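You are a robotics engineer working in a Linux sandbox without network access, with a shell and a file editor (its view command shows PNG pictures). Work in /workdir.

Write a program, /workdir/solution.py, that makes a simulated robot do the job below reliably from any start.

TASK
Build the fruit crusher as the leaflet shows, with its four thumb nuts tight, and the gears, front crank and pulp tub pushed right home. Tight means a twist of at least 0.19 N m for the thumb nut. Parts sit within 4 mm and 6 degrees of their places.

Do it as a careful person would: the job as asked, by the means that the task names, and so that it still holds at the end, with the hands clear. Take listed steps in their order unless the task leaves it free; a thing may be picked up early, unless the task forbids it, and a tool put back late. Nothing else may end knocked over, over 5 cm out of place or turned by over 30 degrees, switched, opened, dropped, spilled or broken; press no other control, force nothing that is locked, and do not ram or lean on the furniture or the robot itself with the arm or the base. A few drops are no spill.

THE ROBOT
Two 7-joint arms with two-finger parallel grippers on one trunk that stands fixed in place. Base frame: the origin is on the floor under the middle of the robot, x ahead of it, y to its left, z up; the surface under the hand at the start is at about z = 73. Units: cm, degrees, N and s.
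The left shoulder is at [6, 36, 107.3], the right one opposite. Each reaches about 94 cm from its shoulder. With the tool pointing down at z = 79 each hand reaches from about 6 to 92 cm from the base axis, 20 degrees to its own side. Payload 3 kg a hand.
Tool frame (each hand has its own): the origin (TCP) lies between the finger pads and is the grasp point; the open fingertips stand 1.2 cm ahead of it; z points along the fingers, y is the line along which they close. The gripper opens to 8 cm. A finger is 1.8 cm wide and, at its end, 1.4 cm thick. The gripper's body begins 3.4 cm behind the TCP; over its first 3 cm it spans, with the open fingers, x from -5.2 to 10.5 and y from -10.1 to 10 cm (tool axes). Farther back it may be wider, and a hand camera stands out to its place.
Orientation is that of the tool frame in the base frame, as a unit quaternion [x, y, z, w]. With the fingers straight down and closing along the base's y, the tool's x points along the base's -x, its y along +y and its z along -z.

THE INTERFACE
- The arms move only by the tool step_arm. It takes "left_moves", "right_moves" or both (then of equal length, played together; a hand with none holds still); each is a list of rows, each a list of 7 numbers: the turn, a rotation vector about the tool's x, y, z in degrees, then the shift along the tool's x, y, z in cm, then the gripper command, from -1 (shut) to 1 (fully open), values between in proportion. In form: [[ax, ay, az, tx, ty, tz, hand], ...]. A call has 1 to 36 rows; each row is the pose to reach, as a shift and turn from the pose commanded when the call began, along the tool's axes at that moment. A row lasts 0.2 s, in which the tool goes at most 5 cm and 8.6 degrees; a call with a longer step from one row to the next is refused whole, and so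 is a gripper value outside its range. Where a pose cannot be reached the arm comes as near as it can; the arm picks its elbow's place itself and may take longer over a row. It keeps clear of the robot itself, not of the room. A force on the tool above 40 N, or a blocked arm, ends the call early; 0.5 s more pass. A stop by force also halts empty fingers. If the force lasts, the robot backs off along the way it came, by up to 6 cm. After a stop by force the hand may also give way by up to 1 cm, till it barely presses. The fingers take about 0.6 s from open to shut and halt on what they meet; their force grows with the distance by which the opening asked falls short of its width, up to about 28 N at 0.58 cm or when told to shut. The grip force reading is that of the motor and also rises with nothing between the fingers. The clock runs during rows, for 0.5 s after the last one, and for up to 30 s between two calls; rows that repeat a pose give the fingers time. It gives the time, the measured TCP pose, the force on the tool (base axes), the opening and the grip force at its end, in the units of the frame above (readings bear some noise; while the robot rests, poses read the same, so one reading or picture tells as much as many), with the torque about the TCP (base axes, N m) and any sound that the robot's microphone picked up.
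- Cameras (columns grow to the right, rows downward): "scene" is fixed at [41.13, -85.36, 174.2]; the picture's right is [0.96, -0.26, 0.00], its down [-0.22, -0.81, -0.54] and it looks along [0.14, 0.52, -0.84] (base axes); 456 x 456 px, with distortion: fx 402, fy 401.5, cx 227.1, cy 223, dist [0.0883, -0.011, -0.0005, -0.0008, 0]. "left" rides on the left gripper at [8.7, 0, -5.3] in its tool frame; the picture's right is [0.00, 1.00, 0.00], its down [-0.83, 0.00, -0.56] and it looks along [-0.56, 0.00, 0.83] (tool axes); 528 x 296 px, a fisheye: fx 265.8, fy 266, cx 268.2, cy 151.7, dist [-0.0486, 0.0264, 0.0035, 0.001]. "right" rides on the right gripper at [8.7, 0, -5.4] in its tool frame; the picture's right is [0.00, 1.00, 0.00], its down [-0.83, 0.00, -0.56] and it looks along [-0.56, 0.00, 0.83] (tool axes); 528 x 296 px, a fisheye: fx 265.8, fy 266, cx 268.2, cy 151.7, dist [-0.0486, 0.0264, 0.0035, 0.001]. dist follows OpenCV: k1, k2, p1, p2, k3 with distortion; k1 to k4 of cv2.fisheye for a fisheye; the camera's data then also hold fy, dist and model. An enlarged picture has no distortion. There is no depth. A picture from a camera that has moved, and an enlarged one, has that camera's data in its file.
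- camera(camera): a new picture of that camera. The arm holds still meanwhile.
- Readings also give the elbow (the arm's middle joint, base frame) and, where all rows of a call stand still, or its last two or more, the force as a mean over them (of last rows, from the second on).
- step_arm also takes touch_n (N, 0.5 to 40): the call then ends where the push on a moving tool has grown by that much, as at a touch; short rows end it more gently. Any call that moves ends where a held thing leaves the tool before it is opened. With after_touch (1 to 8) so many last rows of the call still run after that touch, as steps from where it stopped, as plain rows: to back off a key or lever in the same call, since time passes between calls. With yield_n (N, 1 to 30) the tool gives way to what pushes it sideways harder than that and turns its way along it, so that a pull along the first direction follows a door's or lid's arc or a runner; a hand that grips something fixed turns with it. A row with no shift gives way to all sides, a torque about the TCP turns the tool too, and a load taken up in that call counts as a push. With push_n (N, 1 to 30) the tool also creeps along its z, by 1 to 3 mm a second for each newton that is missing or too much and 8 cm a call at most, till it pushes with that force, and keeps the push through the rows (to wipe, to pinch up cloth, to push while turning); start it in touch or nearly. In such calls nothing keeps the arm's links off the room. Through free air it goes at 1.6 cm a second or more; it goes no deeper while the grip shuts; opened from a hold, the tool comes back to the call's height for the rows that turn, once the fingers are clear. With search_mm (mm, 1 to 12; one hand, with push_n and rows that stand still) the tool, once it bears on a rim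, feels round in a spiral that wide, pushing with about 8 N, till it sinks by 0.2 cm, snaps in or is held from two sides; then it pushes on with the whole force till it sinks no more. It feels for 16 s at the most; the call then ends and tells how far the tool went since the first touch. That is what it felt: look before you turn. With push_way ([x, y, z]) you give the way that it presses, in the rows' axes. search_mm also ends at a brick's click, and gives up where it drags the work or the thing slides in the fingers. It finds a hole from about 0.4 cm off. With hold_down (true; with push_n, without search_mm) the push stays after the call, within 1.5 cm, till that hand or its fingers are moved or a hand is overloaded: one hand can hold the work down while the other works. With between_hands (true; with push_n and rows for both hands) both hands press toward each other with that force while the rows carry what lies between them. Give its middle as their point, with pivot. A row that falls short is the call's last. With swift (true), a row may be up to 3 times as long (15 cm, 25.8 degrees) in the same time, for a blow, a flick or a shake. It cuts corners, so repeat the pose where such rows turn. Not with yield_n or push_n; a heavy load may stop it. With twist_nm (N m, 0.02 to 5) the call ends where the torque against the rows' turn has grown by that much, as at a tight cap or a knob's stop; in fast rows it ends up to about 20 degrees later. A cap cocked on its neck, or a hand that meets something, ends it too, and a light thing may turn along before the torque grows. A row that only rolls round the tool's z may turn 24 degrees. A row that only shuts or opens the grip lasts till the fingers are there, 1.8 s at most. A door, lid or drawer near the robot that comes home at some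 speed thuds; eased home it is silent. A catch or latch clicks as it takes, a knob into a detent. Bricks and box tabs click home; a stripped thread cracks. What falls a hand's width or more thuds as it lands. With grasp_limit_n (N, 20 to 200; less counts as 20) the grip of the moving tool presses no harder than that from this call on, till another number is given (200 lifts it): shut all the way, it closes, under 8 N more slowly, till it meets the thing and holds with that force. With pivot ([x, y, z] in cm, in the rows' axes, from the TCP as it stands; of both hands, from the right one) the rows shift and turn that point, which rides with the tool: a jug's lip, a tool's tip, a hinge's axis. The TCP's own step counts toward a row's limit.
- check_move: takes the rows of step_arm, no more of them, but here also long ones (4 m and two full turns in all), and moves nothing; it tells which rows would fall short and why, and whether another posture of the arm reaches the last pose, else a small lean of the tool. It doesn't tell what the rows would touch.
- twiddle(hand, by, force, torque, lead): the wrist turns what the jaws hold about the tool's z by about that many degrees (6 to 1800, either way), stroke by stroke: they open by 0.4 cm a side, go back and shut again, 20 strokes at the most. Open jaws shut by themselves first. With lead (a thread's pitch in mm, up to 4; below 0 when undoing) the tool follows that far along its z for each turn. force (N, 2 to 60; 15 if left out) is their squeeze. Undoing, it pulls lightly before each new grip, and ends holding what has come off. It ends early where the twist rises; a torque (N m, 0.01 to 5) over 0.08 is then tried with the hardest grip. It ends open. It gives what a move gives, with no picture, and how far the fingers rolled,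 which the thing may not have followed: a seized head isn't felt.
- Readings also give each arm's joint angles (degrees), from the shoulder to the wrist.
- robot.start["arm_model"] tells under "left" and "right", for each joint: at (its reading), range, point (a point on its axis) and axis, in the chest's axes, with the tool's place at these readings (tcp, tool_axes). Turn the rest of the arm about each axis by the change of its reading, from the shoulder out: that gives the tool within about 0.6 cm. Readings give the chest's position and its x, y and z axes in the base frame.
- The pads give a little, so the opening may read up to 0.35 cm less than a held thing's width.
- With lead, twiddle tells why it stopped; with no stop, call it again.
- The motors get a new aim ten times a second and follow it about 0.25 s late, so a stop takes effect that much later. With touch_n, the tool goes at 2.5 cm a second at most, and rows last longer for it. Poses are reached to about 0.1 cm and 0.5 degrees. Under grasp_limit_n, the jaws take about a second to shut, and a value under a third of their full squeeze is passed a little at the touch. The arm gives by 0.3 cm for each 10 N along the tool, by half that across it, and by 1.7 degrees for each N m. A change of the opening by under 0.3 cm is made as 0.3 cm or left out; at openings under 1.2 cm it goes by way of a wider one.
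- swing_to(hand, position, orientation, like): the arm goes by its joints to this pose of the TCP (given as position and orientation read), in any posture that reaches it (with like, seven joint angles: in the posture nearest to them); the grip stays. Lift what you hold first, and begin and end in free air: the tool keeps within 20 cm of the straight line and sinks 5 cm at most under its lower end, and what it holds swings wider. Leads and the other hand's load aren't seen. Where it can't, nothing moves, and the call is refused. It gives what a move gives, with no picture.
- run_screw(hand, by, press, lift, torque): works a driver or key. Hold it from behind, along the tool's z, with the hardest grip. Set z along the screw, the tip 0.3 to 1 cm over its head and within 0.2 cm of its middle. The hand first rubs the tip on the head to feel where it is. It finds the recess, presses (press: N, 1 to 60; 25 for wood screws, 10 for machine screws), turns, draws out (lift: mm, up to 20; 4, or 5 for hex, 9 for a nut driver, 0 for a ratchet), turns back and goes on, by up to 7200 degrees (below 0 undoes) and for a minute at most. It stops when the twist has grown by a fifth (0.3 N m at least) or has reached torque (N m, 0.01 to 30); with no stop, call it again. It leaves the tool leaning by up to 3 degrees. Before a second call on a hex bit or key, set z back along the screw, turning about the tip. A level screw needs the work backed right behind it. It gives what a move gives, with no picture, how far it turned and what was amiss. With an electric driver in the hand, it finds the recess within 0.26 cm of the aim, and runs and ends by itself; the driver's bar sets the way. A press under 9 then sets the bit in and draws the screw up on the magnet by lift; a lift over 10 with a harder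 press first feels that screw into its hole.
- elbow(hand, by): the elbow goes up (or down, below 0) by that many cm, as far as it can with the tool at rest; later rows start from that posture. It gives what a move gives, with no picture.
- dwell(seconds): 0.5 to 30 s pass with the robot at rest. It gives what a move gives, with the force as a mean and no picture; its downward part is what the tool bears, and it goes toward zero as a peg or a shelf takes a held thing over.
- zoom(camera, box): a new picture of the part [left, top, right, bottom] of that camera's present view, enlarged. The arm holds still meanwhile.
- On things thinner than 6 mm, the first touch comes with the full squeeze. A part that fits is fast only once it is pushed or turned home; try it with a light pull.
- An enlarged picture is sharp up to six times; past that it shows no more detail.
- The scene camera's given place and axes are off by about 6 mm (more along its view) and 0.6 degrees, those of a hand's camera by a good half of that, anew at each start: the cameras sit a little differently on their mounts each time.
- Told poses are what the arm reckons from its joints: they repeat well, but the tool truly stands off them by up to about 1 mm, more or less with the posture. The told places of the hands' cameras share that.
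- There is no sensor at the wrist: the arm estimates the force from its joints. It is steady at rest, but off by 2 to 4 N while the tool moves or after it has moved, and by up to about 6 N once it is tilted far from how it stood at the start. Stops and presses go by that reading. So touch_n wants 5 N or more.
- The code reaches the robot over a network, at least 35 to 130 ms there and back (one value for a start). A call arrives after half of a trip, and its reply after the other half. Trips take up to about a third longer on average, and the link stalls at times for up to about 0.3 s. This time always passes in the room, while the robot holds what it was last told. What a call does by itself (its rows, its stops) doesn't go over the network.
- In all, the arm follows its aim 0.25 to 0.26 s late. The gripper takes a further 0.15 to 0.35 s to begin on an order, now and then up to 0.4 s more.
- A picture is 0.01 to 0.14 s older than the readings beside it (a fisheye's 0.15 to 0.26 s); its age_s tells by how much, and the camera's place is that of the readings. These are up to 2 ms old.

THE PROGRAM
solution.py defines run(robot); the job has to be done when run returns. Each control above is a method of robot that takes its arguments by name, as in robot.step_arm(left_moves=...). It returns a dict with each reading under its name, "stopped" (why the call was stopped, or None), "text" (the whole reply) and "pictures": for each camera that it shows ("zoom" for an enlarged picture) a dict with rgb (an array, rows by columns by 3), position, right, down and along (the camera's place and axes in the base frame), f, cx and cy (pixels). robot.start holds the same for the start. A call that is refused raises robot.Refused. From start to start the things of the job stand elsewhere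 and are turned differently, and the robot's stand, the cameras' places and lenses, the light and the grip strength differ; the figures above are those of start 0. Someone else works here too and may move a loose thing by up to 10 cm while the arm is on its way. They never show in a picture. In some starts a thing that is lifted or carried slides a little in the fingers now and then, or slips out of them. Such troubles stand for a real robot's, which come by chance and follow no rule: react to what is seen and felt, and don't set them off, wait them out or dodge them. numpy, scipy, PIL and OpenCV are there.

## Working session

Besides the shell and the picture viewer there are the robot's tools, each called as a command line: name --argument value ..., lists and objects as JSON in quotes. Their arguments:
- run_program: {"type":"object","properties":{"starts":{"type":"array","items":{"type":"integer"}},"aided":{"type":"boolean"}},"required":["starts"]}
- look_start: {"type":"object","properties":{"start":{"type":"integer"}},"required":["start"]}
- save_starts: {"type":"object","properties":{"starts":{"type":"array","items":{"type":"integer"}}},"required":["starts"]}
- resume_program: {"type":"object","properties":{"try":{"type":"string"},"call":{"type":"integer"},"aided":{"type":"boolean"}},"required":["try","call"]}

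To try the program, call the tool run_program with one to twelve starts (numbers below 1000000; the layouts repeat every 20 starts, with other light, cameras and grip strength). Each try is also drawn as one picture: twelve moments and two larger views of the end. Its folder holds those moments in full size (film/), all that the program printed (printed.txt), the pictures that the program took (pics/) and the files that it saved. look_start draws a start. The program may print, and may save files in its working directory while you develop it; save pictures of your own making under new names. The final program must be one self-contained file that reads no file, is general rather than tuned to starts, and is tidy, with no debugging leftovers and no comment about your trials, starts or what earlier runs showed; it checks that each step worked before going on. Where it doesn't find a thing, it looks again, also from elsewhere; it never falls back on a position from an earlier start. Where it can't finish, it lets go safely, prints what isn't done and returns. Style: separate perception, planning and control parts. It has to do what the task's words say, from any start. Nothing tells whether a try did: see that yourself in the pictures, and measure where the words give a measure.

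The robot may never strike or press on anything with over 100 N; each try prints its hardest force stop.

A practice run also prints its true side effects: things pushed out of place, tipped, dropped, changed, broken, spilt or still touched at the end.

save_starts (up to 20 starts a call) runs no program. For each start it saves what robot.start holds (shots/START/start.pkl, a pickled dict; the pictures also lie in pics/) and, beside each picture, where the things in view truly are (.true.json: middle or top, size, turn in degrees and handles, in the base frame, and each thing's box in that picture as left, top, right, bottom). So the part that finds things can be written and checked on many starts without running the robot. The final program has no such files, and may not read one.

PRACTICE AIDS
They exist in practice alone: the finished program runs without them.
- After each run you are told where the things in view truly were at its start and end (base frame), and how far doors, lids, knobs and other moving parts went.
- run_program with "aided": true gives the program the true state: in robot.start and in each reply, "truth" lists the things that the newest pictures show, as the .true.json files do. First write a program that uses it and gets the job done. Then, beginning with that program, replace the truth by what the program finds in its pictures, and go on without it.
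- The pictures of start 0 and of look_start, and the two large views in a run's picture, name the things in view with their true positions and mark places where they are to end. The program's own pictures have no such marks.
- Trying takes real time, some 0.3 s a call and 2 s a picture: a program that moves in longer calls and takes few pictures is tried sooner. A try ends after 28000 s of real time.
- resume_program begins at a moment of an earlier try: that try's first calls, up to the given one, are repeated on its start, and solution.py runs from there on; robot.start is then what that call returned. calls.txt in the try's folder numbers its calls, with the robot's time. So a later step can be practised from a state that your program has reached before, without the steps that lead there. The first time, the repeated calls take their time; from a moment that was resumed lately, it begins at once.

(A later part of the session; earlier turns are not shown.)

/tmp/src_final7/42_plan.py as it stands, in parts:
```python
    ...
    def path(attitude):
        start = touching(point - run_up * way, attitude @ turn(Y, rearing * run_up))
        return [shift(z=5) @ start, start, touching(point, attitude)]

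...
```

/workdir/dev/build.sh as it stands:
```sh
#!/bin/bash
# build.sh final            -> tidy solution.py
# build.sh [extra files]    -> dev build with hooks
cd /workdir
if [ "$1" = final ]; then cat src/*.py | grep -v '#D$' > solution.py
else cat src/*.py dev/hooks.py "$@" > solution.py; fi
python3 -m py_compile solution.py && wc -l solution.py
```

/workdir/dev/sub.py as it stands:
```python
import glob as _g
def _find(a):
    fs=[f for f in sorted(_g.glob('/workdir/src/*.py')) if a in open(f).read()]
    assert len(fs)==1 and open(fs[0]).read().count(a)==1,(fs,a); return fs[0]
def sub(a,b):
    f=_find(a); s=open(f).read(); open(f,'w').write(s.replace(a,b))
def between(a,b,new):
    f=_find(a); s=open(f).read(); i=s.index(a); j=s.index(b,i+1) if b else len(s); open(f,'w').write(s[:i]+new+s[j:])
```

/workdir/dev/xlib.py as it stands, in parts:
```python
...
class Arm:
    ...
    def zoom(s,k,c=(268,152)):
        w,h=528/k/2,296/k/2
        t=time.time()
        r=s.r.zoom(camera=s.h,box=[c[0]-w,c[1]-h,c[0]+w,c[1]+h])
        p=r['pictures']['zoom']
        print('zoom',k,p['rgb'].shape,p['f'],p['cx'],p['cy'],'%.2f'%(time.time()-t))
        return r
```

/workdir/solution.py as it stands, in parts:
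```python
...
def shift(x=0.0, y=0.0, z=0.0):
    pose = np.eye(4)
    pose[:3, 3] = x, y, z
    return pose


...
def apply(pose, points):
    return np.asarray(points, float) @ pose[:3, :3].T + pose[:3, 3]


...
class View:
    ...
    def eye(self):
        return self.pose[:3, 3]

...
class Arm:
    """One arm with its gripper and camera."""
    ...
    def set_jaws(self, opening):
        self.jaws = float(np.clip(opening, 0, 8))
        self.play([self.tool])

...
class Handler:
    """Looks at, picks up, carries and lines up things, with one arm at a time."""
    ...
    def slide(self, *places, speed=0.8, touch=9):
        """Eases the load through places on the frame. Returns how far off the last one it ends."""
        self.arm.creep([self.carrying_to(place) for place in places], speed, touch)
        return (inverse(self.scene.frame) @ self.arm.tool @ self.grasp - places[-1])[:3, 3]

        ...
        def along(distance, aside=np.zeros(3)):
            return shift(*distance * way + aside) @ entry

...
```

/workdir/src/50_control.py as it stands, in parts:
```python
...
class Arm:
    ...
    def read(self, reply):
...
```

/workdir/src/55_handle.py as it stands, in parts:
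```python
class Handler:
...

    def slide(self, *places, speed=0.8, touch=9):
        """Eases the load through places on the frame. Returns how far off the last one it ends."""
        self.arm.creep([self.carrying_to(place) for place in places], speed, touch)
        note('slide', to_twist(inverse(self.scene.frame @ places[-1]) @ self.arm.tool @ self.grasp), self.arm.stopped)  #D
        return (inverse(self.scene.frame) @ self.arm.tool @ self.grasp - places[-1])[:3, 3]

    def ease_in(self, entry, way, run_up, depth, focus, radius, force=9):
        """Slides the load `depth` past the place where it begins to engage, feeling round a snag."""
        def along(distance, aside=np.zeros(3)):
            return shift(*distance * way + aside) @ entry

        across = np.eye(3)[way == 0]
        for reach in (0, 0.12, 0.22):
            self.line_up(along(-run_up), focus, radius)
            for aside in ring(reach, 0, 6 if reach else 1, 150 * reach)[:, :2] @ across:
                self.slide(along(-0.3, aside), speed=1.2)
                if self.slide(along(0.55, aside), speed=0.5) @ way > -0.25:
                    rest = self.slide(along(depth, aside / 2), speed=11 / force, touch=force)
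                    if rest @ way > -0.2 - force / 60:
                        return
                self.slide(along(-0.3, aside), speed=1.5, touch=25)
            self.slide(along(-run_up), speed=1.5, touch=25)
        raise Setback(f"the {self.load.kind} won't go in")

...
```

View /workdir/view/a.png

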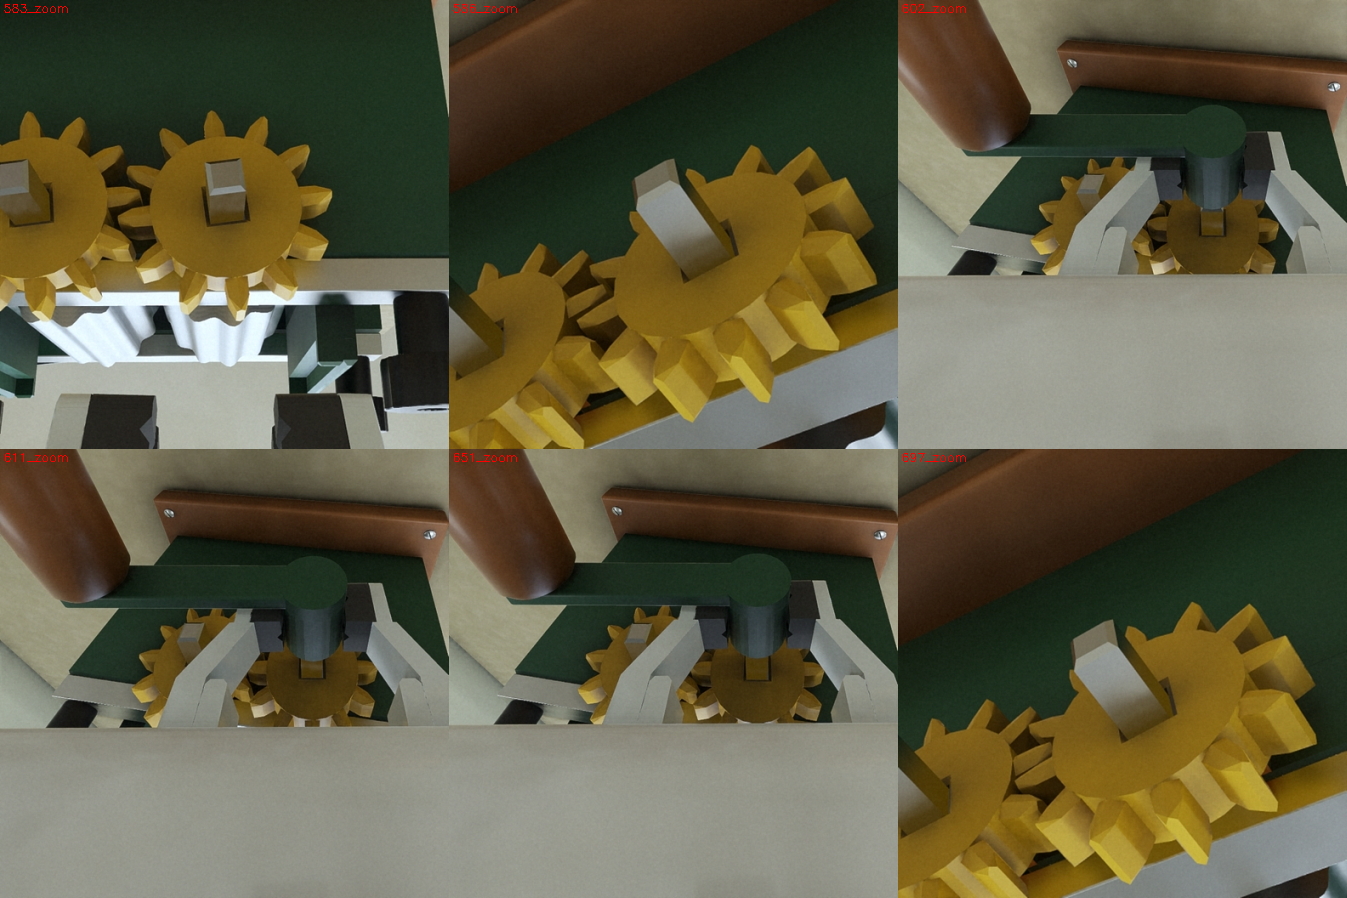

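```bash
cd /workdir; cat > dev/probe_crank.py <<'EOF'
import numpy as np
from scipy.spatial.transform import Rotation as R
def run(robot):
    r = robot.start
    rot = R.from_quat(r["right_orientation"])
    def tell(tag, r):
        turn = (R.from_quat(r["right_orientation"]) * rot.inv()).as_rotvec(degrees=True).round(1)
        print(tag, "t", r["time"], repr(r["stopped"]), "p", r["right_position"], "turn", turn, "F", r["right_force"], r.get("right_mean force"),
              "M", r["right_moment"], "w", r["right_gripper_width"], "g", r["right_grasp_force"])
    def look():
        tell("   rest", robot.dwell(seconds=0.5))
        z = robot.zoom(camera="right", box=[170, 150, 370, 166])
        print("   ", [(t.get("name"), t.get("middle")) for t in z.get("truth", []) if t.get("name") in ("crank", "gear", "fluted roller")] if isinstance(z.get("truth"), list) else z.get("truth"))
    def go(tag, d, n, touch):
        d = rot.inv().apply(d)
        r = robot.step_arm(right_moves=[[0, 0, 0, *(d * (k + 1) / n), -1] for k in range(n)], touch_n=touch)
        tell(tag, r); look(); return r
    tell("start", r); print(r["right_joint angles"], rot.as_matrix().round(2)); look()
    r = go("deep", [0, 1.3, 0], 18, 30)
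    for k in range(5):
        if r["stopped"]: break
        r = go("more", [0, 0.25, 0], 4, 30)
EOF
cp dev/probe_crank.py solution.py
```

```text
(no output)
```

resume_program --try "073_start357" --call 547 --aided true

```text
start 357: the program ran to its end; ended at 1762 s after 20 calls; force stops 0; side effects: gr crank is still touched; picture: runs/074_start357/film.png
truly, at the start (base frame, cm): bearing block middle [65.4, 14.9, 74.3], turned 103.0 degrees; bearing block middle [76.0, 13.7, 74.3], turned -37.0 degrees; bearing block middle [61.7, -14.3, 74.3], turned -71.0 degrees; bearing block middle [69.5, 26.8, 74.3], turned -63.0 degrees; fluted roller middle [76.4, -47.6, 76.6], turned 13.0 degrees; gear middle [62.4, -52.0, 77.1], turned -7.0 degrees; keeper bar middle [79.8, -29.5, 73.5], turned -90.0 degrees; fluted roller middle [84.6, -45.8, 76.6], turned -168.0 degrees; gear middle [61.7, -57.3, 77.1], turned -7.0 degrees; keeper bar middle [55.5, -12.0, 73.5], turned 10.0 degrees; crank middle [62.4, -38.3, 74.1], turned -37.0 degrees; hopper middle [90.2, 21.7, 76.9], turned -61.0 degrees; pulp tub middle [71.0, 3.2, 75.5], turned -103.0 degrees; thumb nut middle [59.7, 22.6, 74.6], turned -92.0 degrees; thumb nut middle [55.2, 17.2, 74.6], turned -89.0 degrees; thumb nut middle [68.3, 21.1, 74.6], turned -120.0 degrees
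truly, at the end (base frame, cm): bearing block middle [77.6, -9.4, 84.2], turned 90.0 degrees; bearing block middle [77.6, -20.6, 84.2], turned -90.0 degrees; bearing block middle [72.4, -20.6, 84.2], turned -90.0 degrees; bearing block middle [72.4, -9.4, 84.2], turned -90.0 degrees; fluted roller middle [77.6, -16.6, 84.5], turned 0.0 degrees; gear middle [77.6, -22.6, 84.5], turned 0.0 degrees; keeper bar middle [75.0, -20.6, 86.0], turned -90.0 degrees; fluted roller middle [72.4, -16.6, 84.5], turned 0.0 degrees; gear middle [72.3, -22.6, 84.5], turned 0.0 degrees; keeper bar middle [75.0, -9.4, 86.0], turned -90.0 degrees; crank middle [75.8, -27.5, 85.0], turned 0.0 degrees; hopper middle [90.2, 21.7, 76.9], turned -61.0 degrees; pulp tub middle [71.0, 3.2, 75.5], turned -103.0 degrees; thumb nut middle [83.5, -9.4, 88.1], turned -99.0 degrees; thumb nut middle [83.5, -20.6, 88.1], turned -175.0 degrees; thumb nut middle [66.5, -9.4, 88.1], turned -138.0 degrees
-26.34, 85.14] turn [0. 0. 0.] F [1.8, -0.3, -1.4] [1.84, -0.12, -1.37] M [-0.22, -0.04, 0.01] w 2.05 g 43.6
    [('fluted roller', None), ('gear', None), ('fluted roller', None), ('gear', None), ('crank', None)]
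deep t 1747.9 None p [72.31, -25.89, 85.03] turn [-0.4  0.1 -0.3] F [2.1, -13.4, -2.2] None M [-0.3, -0.06, 0.08] w 2.05 g 43.9
   rest t 1749.0 None p [72.31, -25.89, 85.04] turn [-0.4  0.1 -0.3] F [2.0, -13.5, -2.1] [2.04, -13.44, -2.15] M [-0.3, -0.06, 0.08] w 2.05 g 44.0
    [('fluted roller', None), ('gear', None), ('fluted roller', None), ('gear', None), ('crank', None)]
more t 1750.5 None p [72.32, -25.75, 85.01] turn [-0.4  0.1 -0.5] F [1.3, -17.1, -2.4] None M [-0.18, 0.12, -0.12] w 2.05 g 43.5
   rest t 1751.6 None p [72.32, -25.75, 85.01] turn [-0.4  0.1 -0.5] F [1.4, -17.0, -2.3] [1.34, -17.05, -2.35] M [-0.18, 0.12, -0.11] w 2.05 g 44.5
    [('fluted roller', None), ('gear', None), ('fluted roller', None), ('gear', None), ('crank', None)]
more t 1753.1 None p [72.31, -25.6, 85.02] turn [-0.4 -0.  -0.7] F [1.4, -19.6, -2.8] None M [-0.18, 0.05, 0.03] w 2.05 g 43.8
   rest t 1754.3 None p [72.31, -25.59, 85.01] turn [-0.4 -0.  -0.7] F [1.6, -19.5, -2.7] [1.48, -19.55, -2.73] M [-0.18, 0.05, 0.03] w 2.05 g 43.9
    [('fluted roller', None), ('gear', None), ('fluted roller', None), ('gear', None), ('crank', None)]
more t 1755.8 None p [72.31, -25.42, 85.03] turn [-0.4 -0.  -0.7] F [1.6, -19.8, -3.6] None M [-0.29, 0.02, -0.05] w 2.05 g 43.6
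   rest t 1757.0 None p [72.33, -25.38, 85.03] turn [-0.4 -0.  -0.7] F [0.3, -19.8, -3.1] [0.07, -19.69, -3.25] M [-0.25, 0.03, -0.06] w 2.05 g 44.4
    [('fluted roller', None), ('gear', None), ('fluted roller', None), ('gear', None), ('crank', None)]
more t 1758.5 None p [72.33, -25.16, 85.02] turn [-0.4 -0.  -0.7] F [1.7, -20.4, -4.1] None M [-0.22, -0.06, -0.11] w 2.05 g 44.3
   rest t 1759.7 None p [72.33, -25.13, 85.02] turn [-0.4 -0.  -0.7] F [1.5, -20.3, -4.1] [1.53, -20.28, -4.06] M [-0.22, -0.07, -0.11] w 2.05 g 44.4
    [('fluted roller', None), ('gear', None), ('fluted roller', None), ('gear', None), ('crank', None)]
more t 1761.2 None p [72.34, -24.7, 85.01] turn [-0.4  0.1 -0.5] F [-0.7, -16.8, -3.5] None M [-0.2, -0.2, 0.08] w 2.05 g 44.4
   rest t 1762.3 None p [72.35, -24.7, 85.0] turn [-0.4  0.1 -0.5] F [-0.5, -17.0, -3.6] [-0.52, -17.06, -3.54] M [-0.21, -0.21, 0.06] w 2.05 g 43.8
    [('fluted roller', None), ('gear', None), ('fluted roller', None), ('gear', None), ('crank', None)]
```

```bash
cd /workdir && cp dev/final_8.py solution.py && cat runs/074*/printed.txt | cut -c1-400
```

```text
start t 1742.4 None p [72.23, -26.35, 85.13] turn [0. 0. 0.] F [2.0, 0.2, -1.1] None M [-0.22, -0.04, 0.01] w 2.05 g 43.8
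[2.5, 34.5, 6.2, 105.8, -8.7, 32.7, -75.5] [[-0.   -0.99  0.13]
 [-1.    0.   -0.  ]
 [ 0.   -0.13 -0.99]]
   rest t 1743.5 None p [72.24, -26.34, 85.14] turn [0. 0. 0.] F [1.8, -0.3, -1.4] [1.84, -0.12, -1.37] M [-0.22, -0.04, 0.01] w 2.05 g 43.6
    [('fluted roller', None), ('gear', None), ('fluted roller', None), ('gear', None), ('crank', None)]
deep t 1747.9 None p [72.31, -25.89, 85.03] turn [-0.4  0.1 -0.3] F [2.1, -13.4, -2.2] None M [-0.3, -0.06, 0.08] w 2.05 g 43.9
   rest t 1749.0 None p [72.31, -25.89, 85.04] turn [-0.4  0.1 -0.3] F [2.0, -13.5, -2.1] [2.04, -13.44, -2.15] M [-0.3, -0.06, 0.08] w 2.05 g 44.0
    [('fluted roller', None), ('gear', None), ('fluted roller', None), ('gear', None), ('crank', None)]
more t 1750.5 None p [72.32, -25.75, 85.01] turn [-0.4  0.1 -0.5] F [1.3, -17.1, -2.4] None M [-0.18, 0.12, -0.12] w 2.05 g 43.5
   rest t 1751.6 None p [72.32, -25.75, 85.01] turn [-0.4  0.1 -0.5] F [1.4, -17.0, -2.3] [1.34, -17.05, -2.35] M [-0.18, 0.12, -0.11] w 2.05 g 44.5
    [('fluted roller', None), ('gear', None), ('fluted roller', None), ('gear', None), ('crank', None)]
more t 1753.1 None p [72.31, -25.6, 85.02] turn [-0.4 -0.  -0.7] F [1.4, -19.6, -2.8] None M [-0.18, 0.05, 0.03] w 2.05 g 43.8
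   rest t 1754.3 None p [72.31, -25.59, 85.01] turn [-0.4 -0.  -0.7] F [1.6, -19.5, -2.7] [1.48, -19.55, -2.73] M [-0.18, 0.05, 0.03] w 2.05 g 43.9
    [('fluted roller', None), ('gear', None), ('fluted roller', None), ('gear', None), ('crank', None)]
more t 1755.8 None p [72.31, -25.42, 85.03] turn [-0.4 -0.  -0.7] F [1.6, -19.8, -3.6] None M [-0.29, 0.02, -0.05] w 2.05 g 43.6
   rest t 1757.0 None p [72.33, -25.38, 85.03] turn [-0.4 -0.  -0.7] F [0.3, -19.8, -3.1] [0.07, -19.69, -3.25] M [-0.25, 0.03, -0.06] w 2.05 g 44.4
    [('fluted roller', None), ('gear', None), ('fluted roller', None), ('gear', None), ('crank', None)]
more t 1758.5 None p [72.33, -25.16, 85.02] turn [-0.4 -0.  -0.7] F [1.7, -20.4, -4.1] None M [-0.22, -0.06, -0.11] w 2.05 g 44.3
   rest t 1759.7 None p [72.33, -25.13, 85.02] turn [-0.4 -0.  -0.7] F [1.5, -20.3, -4.1] [1.53, -20.28, -4.06] M [-0.22, -0.07, -0.11] w 2.05 g 44.4
    [('fluted roller', None), ('gear', None), ('fluted roller', None), ('gear', None), ('crank', None)]
more t 1761.2 None p [72.34, -24.7, 85.01] turn [-0.4  0.1 -0.5] F [-0.7, -16.8, -3.5] None M [-0.2, -0.2, 0.08] w 2.05 g 44.4
   rest t 1762.3 None p [72.35, -24.7, 85.0] turn [-0.4  0.1 -0.5] F [-0.5, -17.0, -3.6] [-0.52, -17.06, -3.54] M [-0.21, -0.21, 0.06] w 2.05 g 43.8
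    [('fluted roller', None), ('gear', None), ('fluted roller', None), ('gear', None), ('crank', None)]
```

```bash
cd /workdir && grep -c "not right home" runs/*/printed.txt | grep -v ":0"; echo; grep -c "won't go in" runs/*/printed.txt | grep -v ":0"; python3 - <<'EOF'
import sys; sys.path.insert(0,'dev')
from sub import *
import glob
for f in glob.glob('src/*.py'):
    t=open(f).read()
    if 'def ease_in' in t:
        i=t.index('    def slide'); print(f); print(t[i:i+1900])
EOF
```

```text
runs/030_start143/printed.txt:1

runs/027_start129/printed.txt:3
runs/027_start131/printed.txt:5
runs/027_start137/printed.txt:7
runs/033_start172/printed.txt:1
runs/058_start297/printed.txt:1
runs/064_start327/printed.txt:1
runs/073_start357/printed.txt:6
src/55_handle.py
    def slide(self, *places, speed=0.8, touch=9):
        """Eases the load through places on the frame. Returns how far off the last one it ends."""
        self.arm.creep([self.carrying_to(place) for place in places], speed, touch)
        note('slide', to_twist(inverse(self.scene.frame @ places[-1]) @ self.arm.tool @ self.grasp), self.arm.stopped)  #D
        return (inverse(self.scene.frame) @ self.arm.tool @ self.grasp - places[-1])[:3, 3]

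    def ease_in(self, entry, way, run_up, depth, focus, radius, force=9):
        """Slides the load `depth` past the place where it begins to engage, feeling round a snag."""
        def along(distance, aside=np.zeros(3)):
            return shift(*distance * way + aside) @ entry

        across = np.eye(3)[way == 0]
        for reach in (0, 0.12, 0.22):
            self.line_up(along(-run_up), focus, radius)
            for aside in ring(reach, 0, 6 if reach else 1, 150 * reach)[:, :2] @ across:
                self.slide(along(-0.3, aside), speed=1.2)
                if self.slide(along(0.55, aside), speed=0.5) @ way > -0.25:
                    rest = self.slide(along(depth, aside / 2), speed=11 / force, touch=force)
                    if rest @ way > -0.2 - force / 60:
                        return
                self.slide(along(-0.3, aside), speed=1.5, touch=25)
            self.slide(along(-run_up), speed=1.5, touch=25)
        raise Setback(f"the {self.load.kind} won't go in")

    def begin(self, stroke):
        """Brings the empty hand down to the start of a stroke. Returns the stroke's other poses."""
        if stroke is None:
            raise Setback("the hand can't get at the part")
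        self.use(stroke.arm)
        self.arm.jaws = stroke.opening
        above, *poses = (self.scene.frame @ pose for pose in stroke.path)
        self.travel(above)
        self.arm.close_in(poses[0])
        return poses

 
```

```bash
cd /workdir && python3 - <<'EOF'
import sys; sys.path.insert(0,'dev')
from sub import *
sub('''    def ease_in(self, entry, way, run_up, depth, focus, radius, force=9):
''','''    def push_in(self, place, way, force):
        """Pushes the load on to a place with up to `force`. Tells whether it got near enough.

        The arm gives under load, so a push that ends short of both is aimed farther.
        """
        for beyond in np.arange(3) * force / 25:
            rest = self.slide(shift(*beyond * way) @ place, speed=11 / force, touch=force)
            if rest @ way + beyond > -0.2 - force / 60:
                return True
            if self.arm.stopped:
                break
        return False

    def ease_in(self, entry, way, run_up, depth, focus, radius, force=9):
''')
sub('''                if self.slide(along(0.55, aside), speed=0.5) @ way > -0.25:
                    rest = self.slide(along(depth, aside / 2), speed=11 / force, touch=force)
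                    if rest @ way > -0.2 - force / 60:
                        return
''','''                engaged = self.slide(along(0.55, aside), speed=0.5) @ way > -0.25
                if engaged and self.push_in(along(depth, aside / 2), way, force):
                    return
''')
EOF
dev/build.sh final; diff dev/final_8.py solution.py; awk 'length>104' solution.py | wc -l; cp solution.py dev/final_9.py
cat >> solution.py <<'EOF'


def run(robot):
    import types
    arm = Arm.__new__(Arm)
    arm.robot, arm.side, arm.jaws, arm.missed = robot, "right", 0.0, []
    arm.read(robot.start)
    play = arm.play
    def told(poses, **options):
        play(poses, **options)
        print(len(poses), "rows ->", arm.tool[:3, 3].round(2), arm.force, repr(arm.stopped))
    arm.play = told
    h = Handler.__new__(Handler)
    h.arm, h.grasp, h.scene = arm, np.eye(4), types.SimpleNamespace(frame=np.eye(4))
    print("pushed in:", h.push_in(shift(y=1.33) @ arm.tool, Y, 30))
    arm.set_jaws(3.4)
    arm.read(robot.dwell(seconds=1))
    print(arm.tool[:3, 3].round(2), arm.force)
EOF
```

```text
2644 solution.py
2236a2237,2249
>     def push_in(self, place, way, force):
>         """Pushes the load on to a place with up to `force`. Tells whether it got near enough.
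> 
>         The arm gives under load, so a push that ends short of both is aimed farther.
>         """
>         for beyond in np.arange(3) * force / 25:
>             rest = self.slide(shift(*beyond * way) @ place, speed=11 / force, touch=force)
>             if rest @ way + beyond > -0.2 - force / 60:
>                 return True
>             if self.arm.stopped:
>                 break
>         return False
> 
2247,2250c2260,2262
<                 if self.slide(along(0.55, aside), speed=0.5) @ way > -0.25:
<                     rest = self.slide(along(depth, aside / 2), speed=11 / force, touch=force)
<                     if rest @ way > -0.2 - force / 60:
<                         return
---
>                 engaged = self.slide(along(0.55, aside), speed=0.5) @ way > -0.25
>                 if engaged and self.push_in(along(depth, aside / 2), way, force):
>                     return
0
```

resume_program --try "073_start357" --call 547 --aided true

```text
start 357: the program ran to its end; ended at 1758 s after 6 calls; force stops 0; side effects: none; picture: runs/075_start357/film.png
truly, at the start (base frame, cm): bearing block middle [65.4, 14.9, 74.3], turned 103.0 degrees; bearing block middle [76.0, 13.7, 74.3], turned -37.0 degrees; bearing block middle [61.7, -14.3, 74.3], turned -71.0 degrees; bearing block middle [69.5, 26.8, 74.3], turned -63.0 degrees; fluted roller middle [76.4, -47.6, 76.6], turned 13.0 degrees; gear middle [62.4, -52.0, 77.1], turned -7.0 degrees; keeper bar middle [79.8, -29.5, 73.5], turned -90.0 degrees; fluted roller middle [84.6, -45.8, 76.6], turned -168.0 degrees; gear middle [61.7, -57.3, 77.1], turned -7.0 degrees; keeper bar middle [55.5, -12.0, 73.5], turned 10.0 degrees; crank middle [62.4, -38.3, 74.1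], turned -37.0 degrees; hopper middle [90.2, 21.7, 76.9], turned -61.0 degrees; pulp tub middle [71.0, 3.2, 75.5], turned -103.0 degrees; thumb nut middle [59.7, 22.6, 74.6], turned -92.0 degrees; thumb nut middle [55.2, 17.2, 74.6], turned -89.0 degrees; thumb nut middle [68.3, 21.1, 74.6], turned -120.0 degrees
truly, at the end (base frame, cm): fluted roller middle [77.6, -16.6, 84.5], turned 0.0 degrees; gear middle [77.6, -22.6, 84.5], turned 0.0 degrees; keeper bar middle [75.0, -20.6, 86.0], turned -90.0 degrees; fluted roller middle [72.3, -16.6, 84.5], turned 180.0 degrees; gear middle [72.3, -22.6, 84.5], turned 180.0 degrees; keeper bar middle [75.0, -9.4, 86.0], turned -90.0 degrees; crank middle [72.4, -27.6, 81.1], turned -36.0 degrees; pulp tub middle [71.0, 3.2, 75.5], turned -103.0 degrees; thumb nut middle [83.5, -20.6, 88.1], turned -175.0 degrees; roller rest middle [80.4, -45.1, 74.9], turned -77.0 degrees; gear rest middle [62.1, -54.6, 74.3], turned -97.0 degrees; leaflet middle [105.0, -49.6, 86.3], turned -101.0 degrees
19 rows -> [ 72.31 -25.9   85.04] [  1.  -13.5  -2. ] ''
1 rows -> [ 72.4  -25.92  85.03] [ 1.  -1.8 -2.1] ''
29 rows -> [ 72.31 -24.84  85.05] [  2.8 -19.4  -2.2] ''
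1 rows -> [ 72.29 -24.83  85.07] [ 2.1 -2.4 -1.7] ''
pushed in: True
1 rows -> [ 72.3  -24.74  85.16] [ 1.6  0.8 -0.4] ''
[ 72.28 -24.76  85.14] [ 1.5  0.8 -0.3]
```

```bash
cd /workdir && cp dev/final_9.py solution.py && cat runs/075*/printed.txt | cut -c1-300
```

```text
19 rows -> [ 72.31 -25.9   85.04] [  1.  -13.5  -2. ] ''
1 rows -> [ 72.4  -25.92  85.03] [ 1.  -1.8 -2.1] ''
29 rows -> [ 72.31 -24.84  85.05] [  2.8 -19.4  -2.2] ''
1 rows -> [ 72.29 -24.83  85.07] [ 2.1 -2.4 -1.7] ''
pushed in: True
1 rows -> [ 72.3  -24.74  85.16] [ 1.6  0.8 -0.4] ''
[ 72.28 -24.76  85.14] [ 1.5  0.8 -0.3]
```

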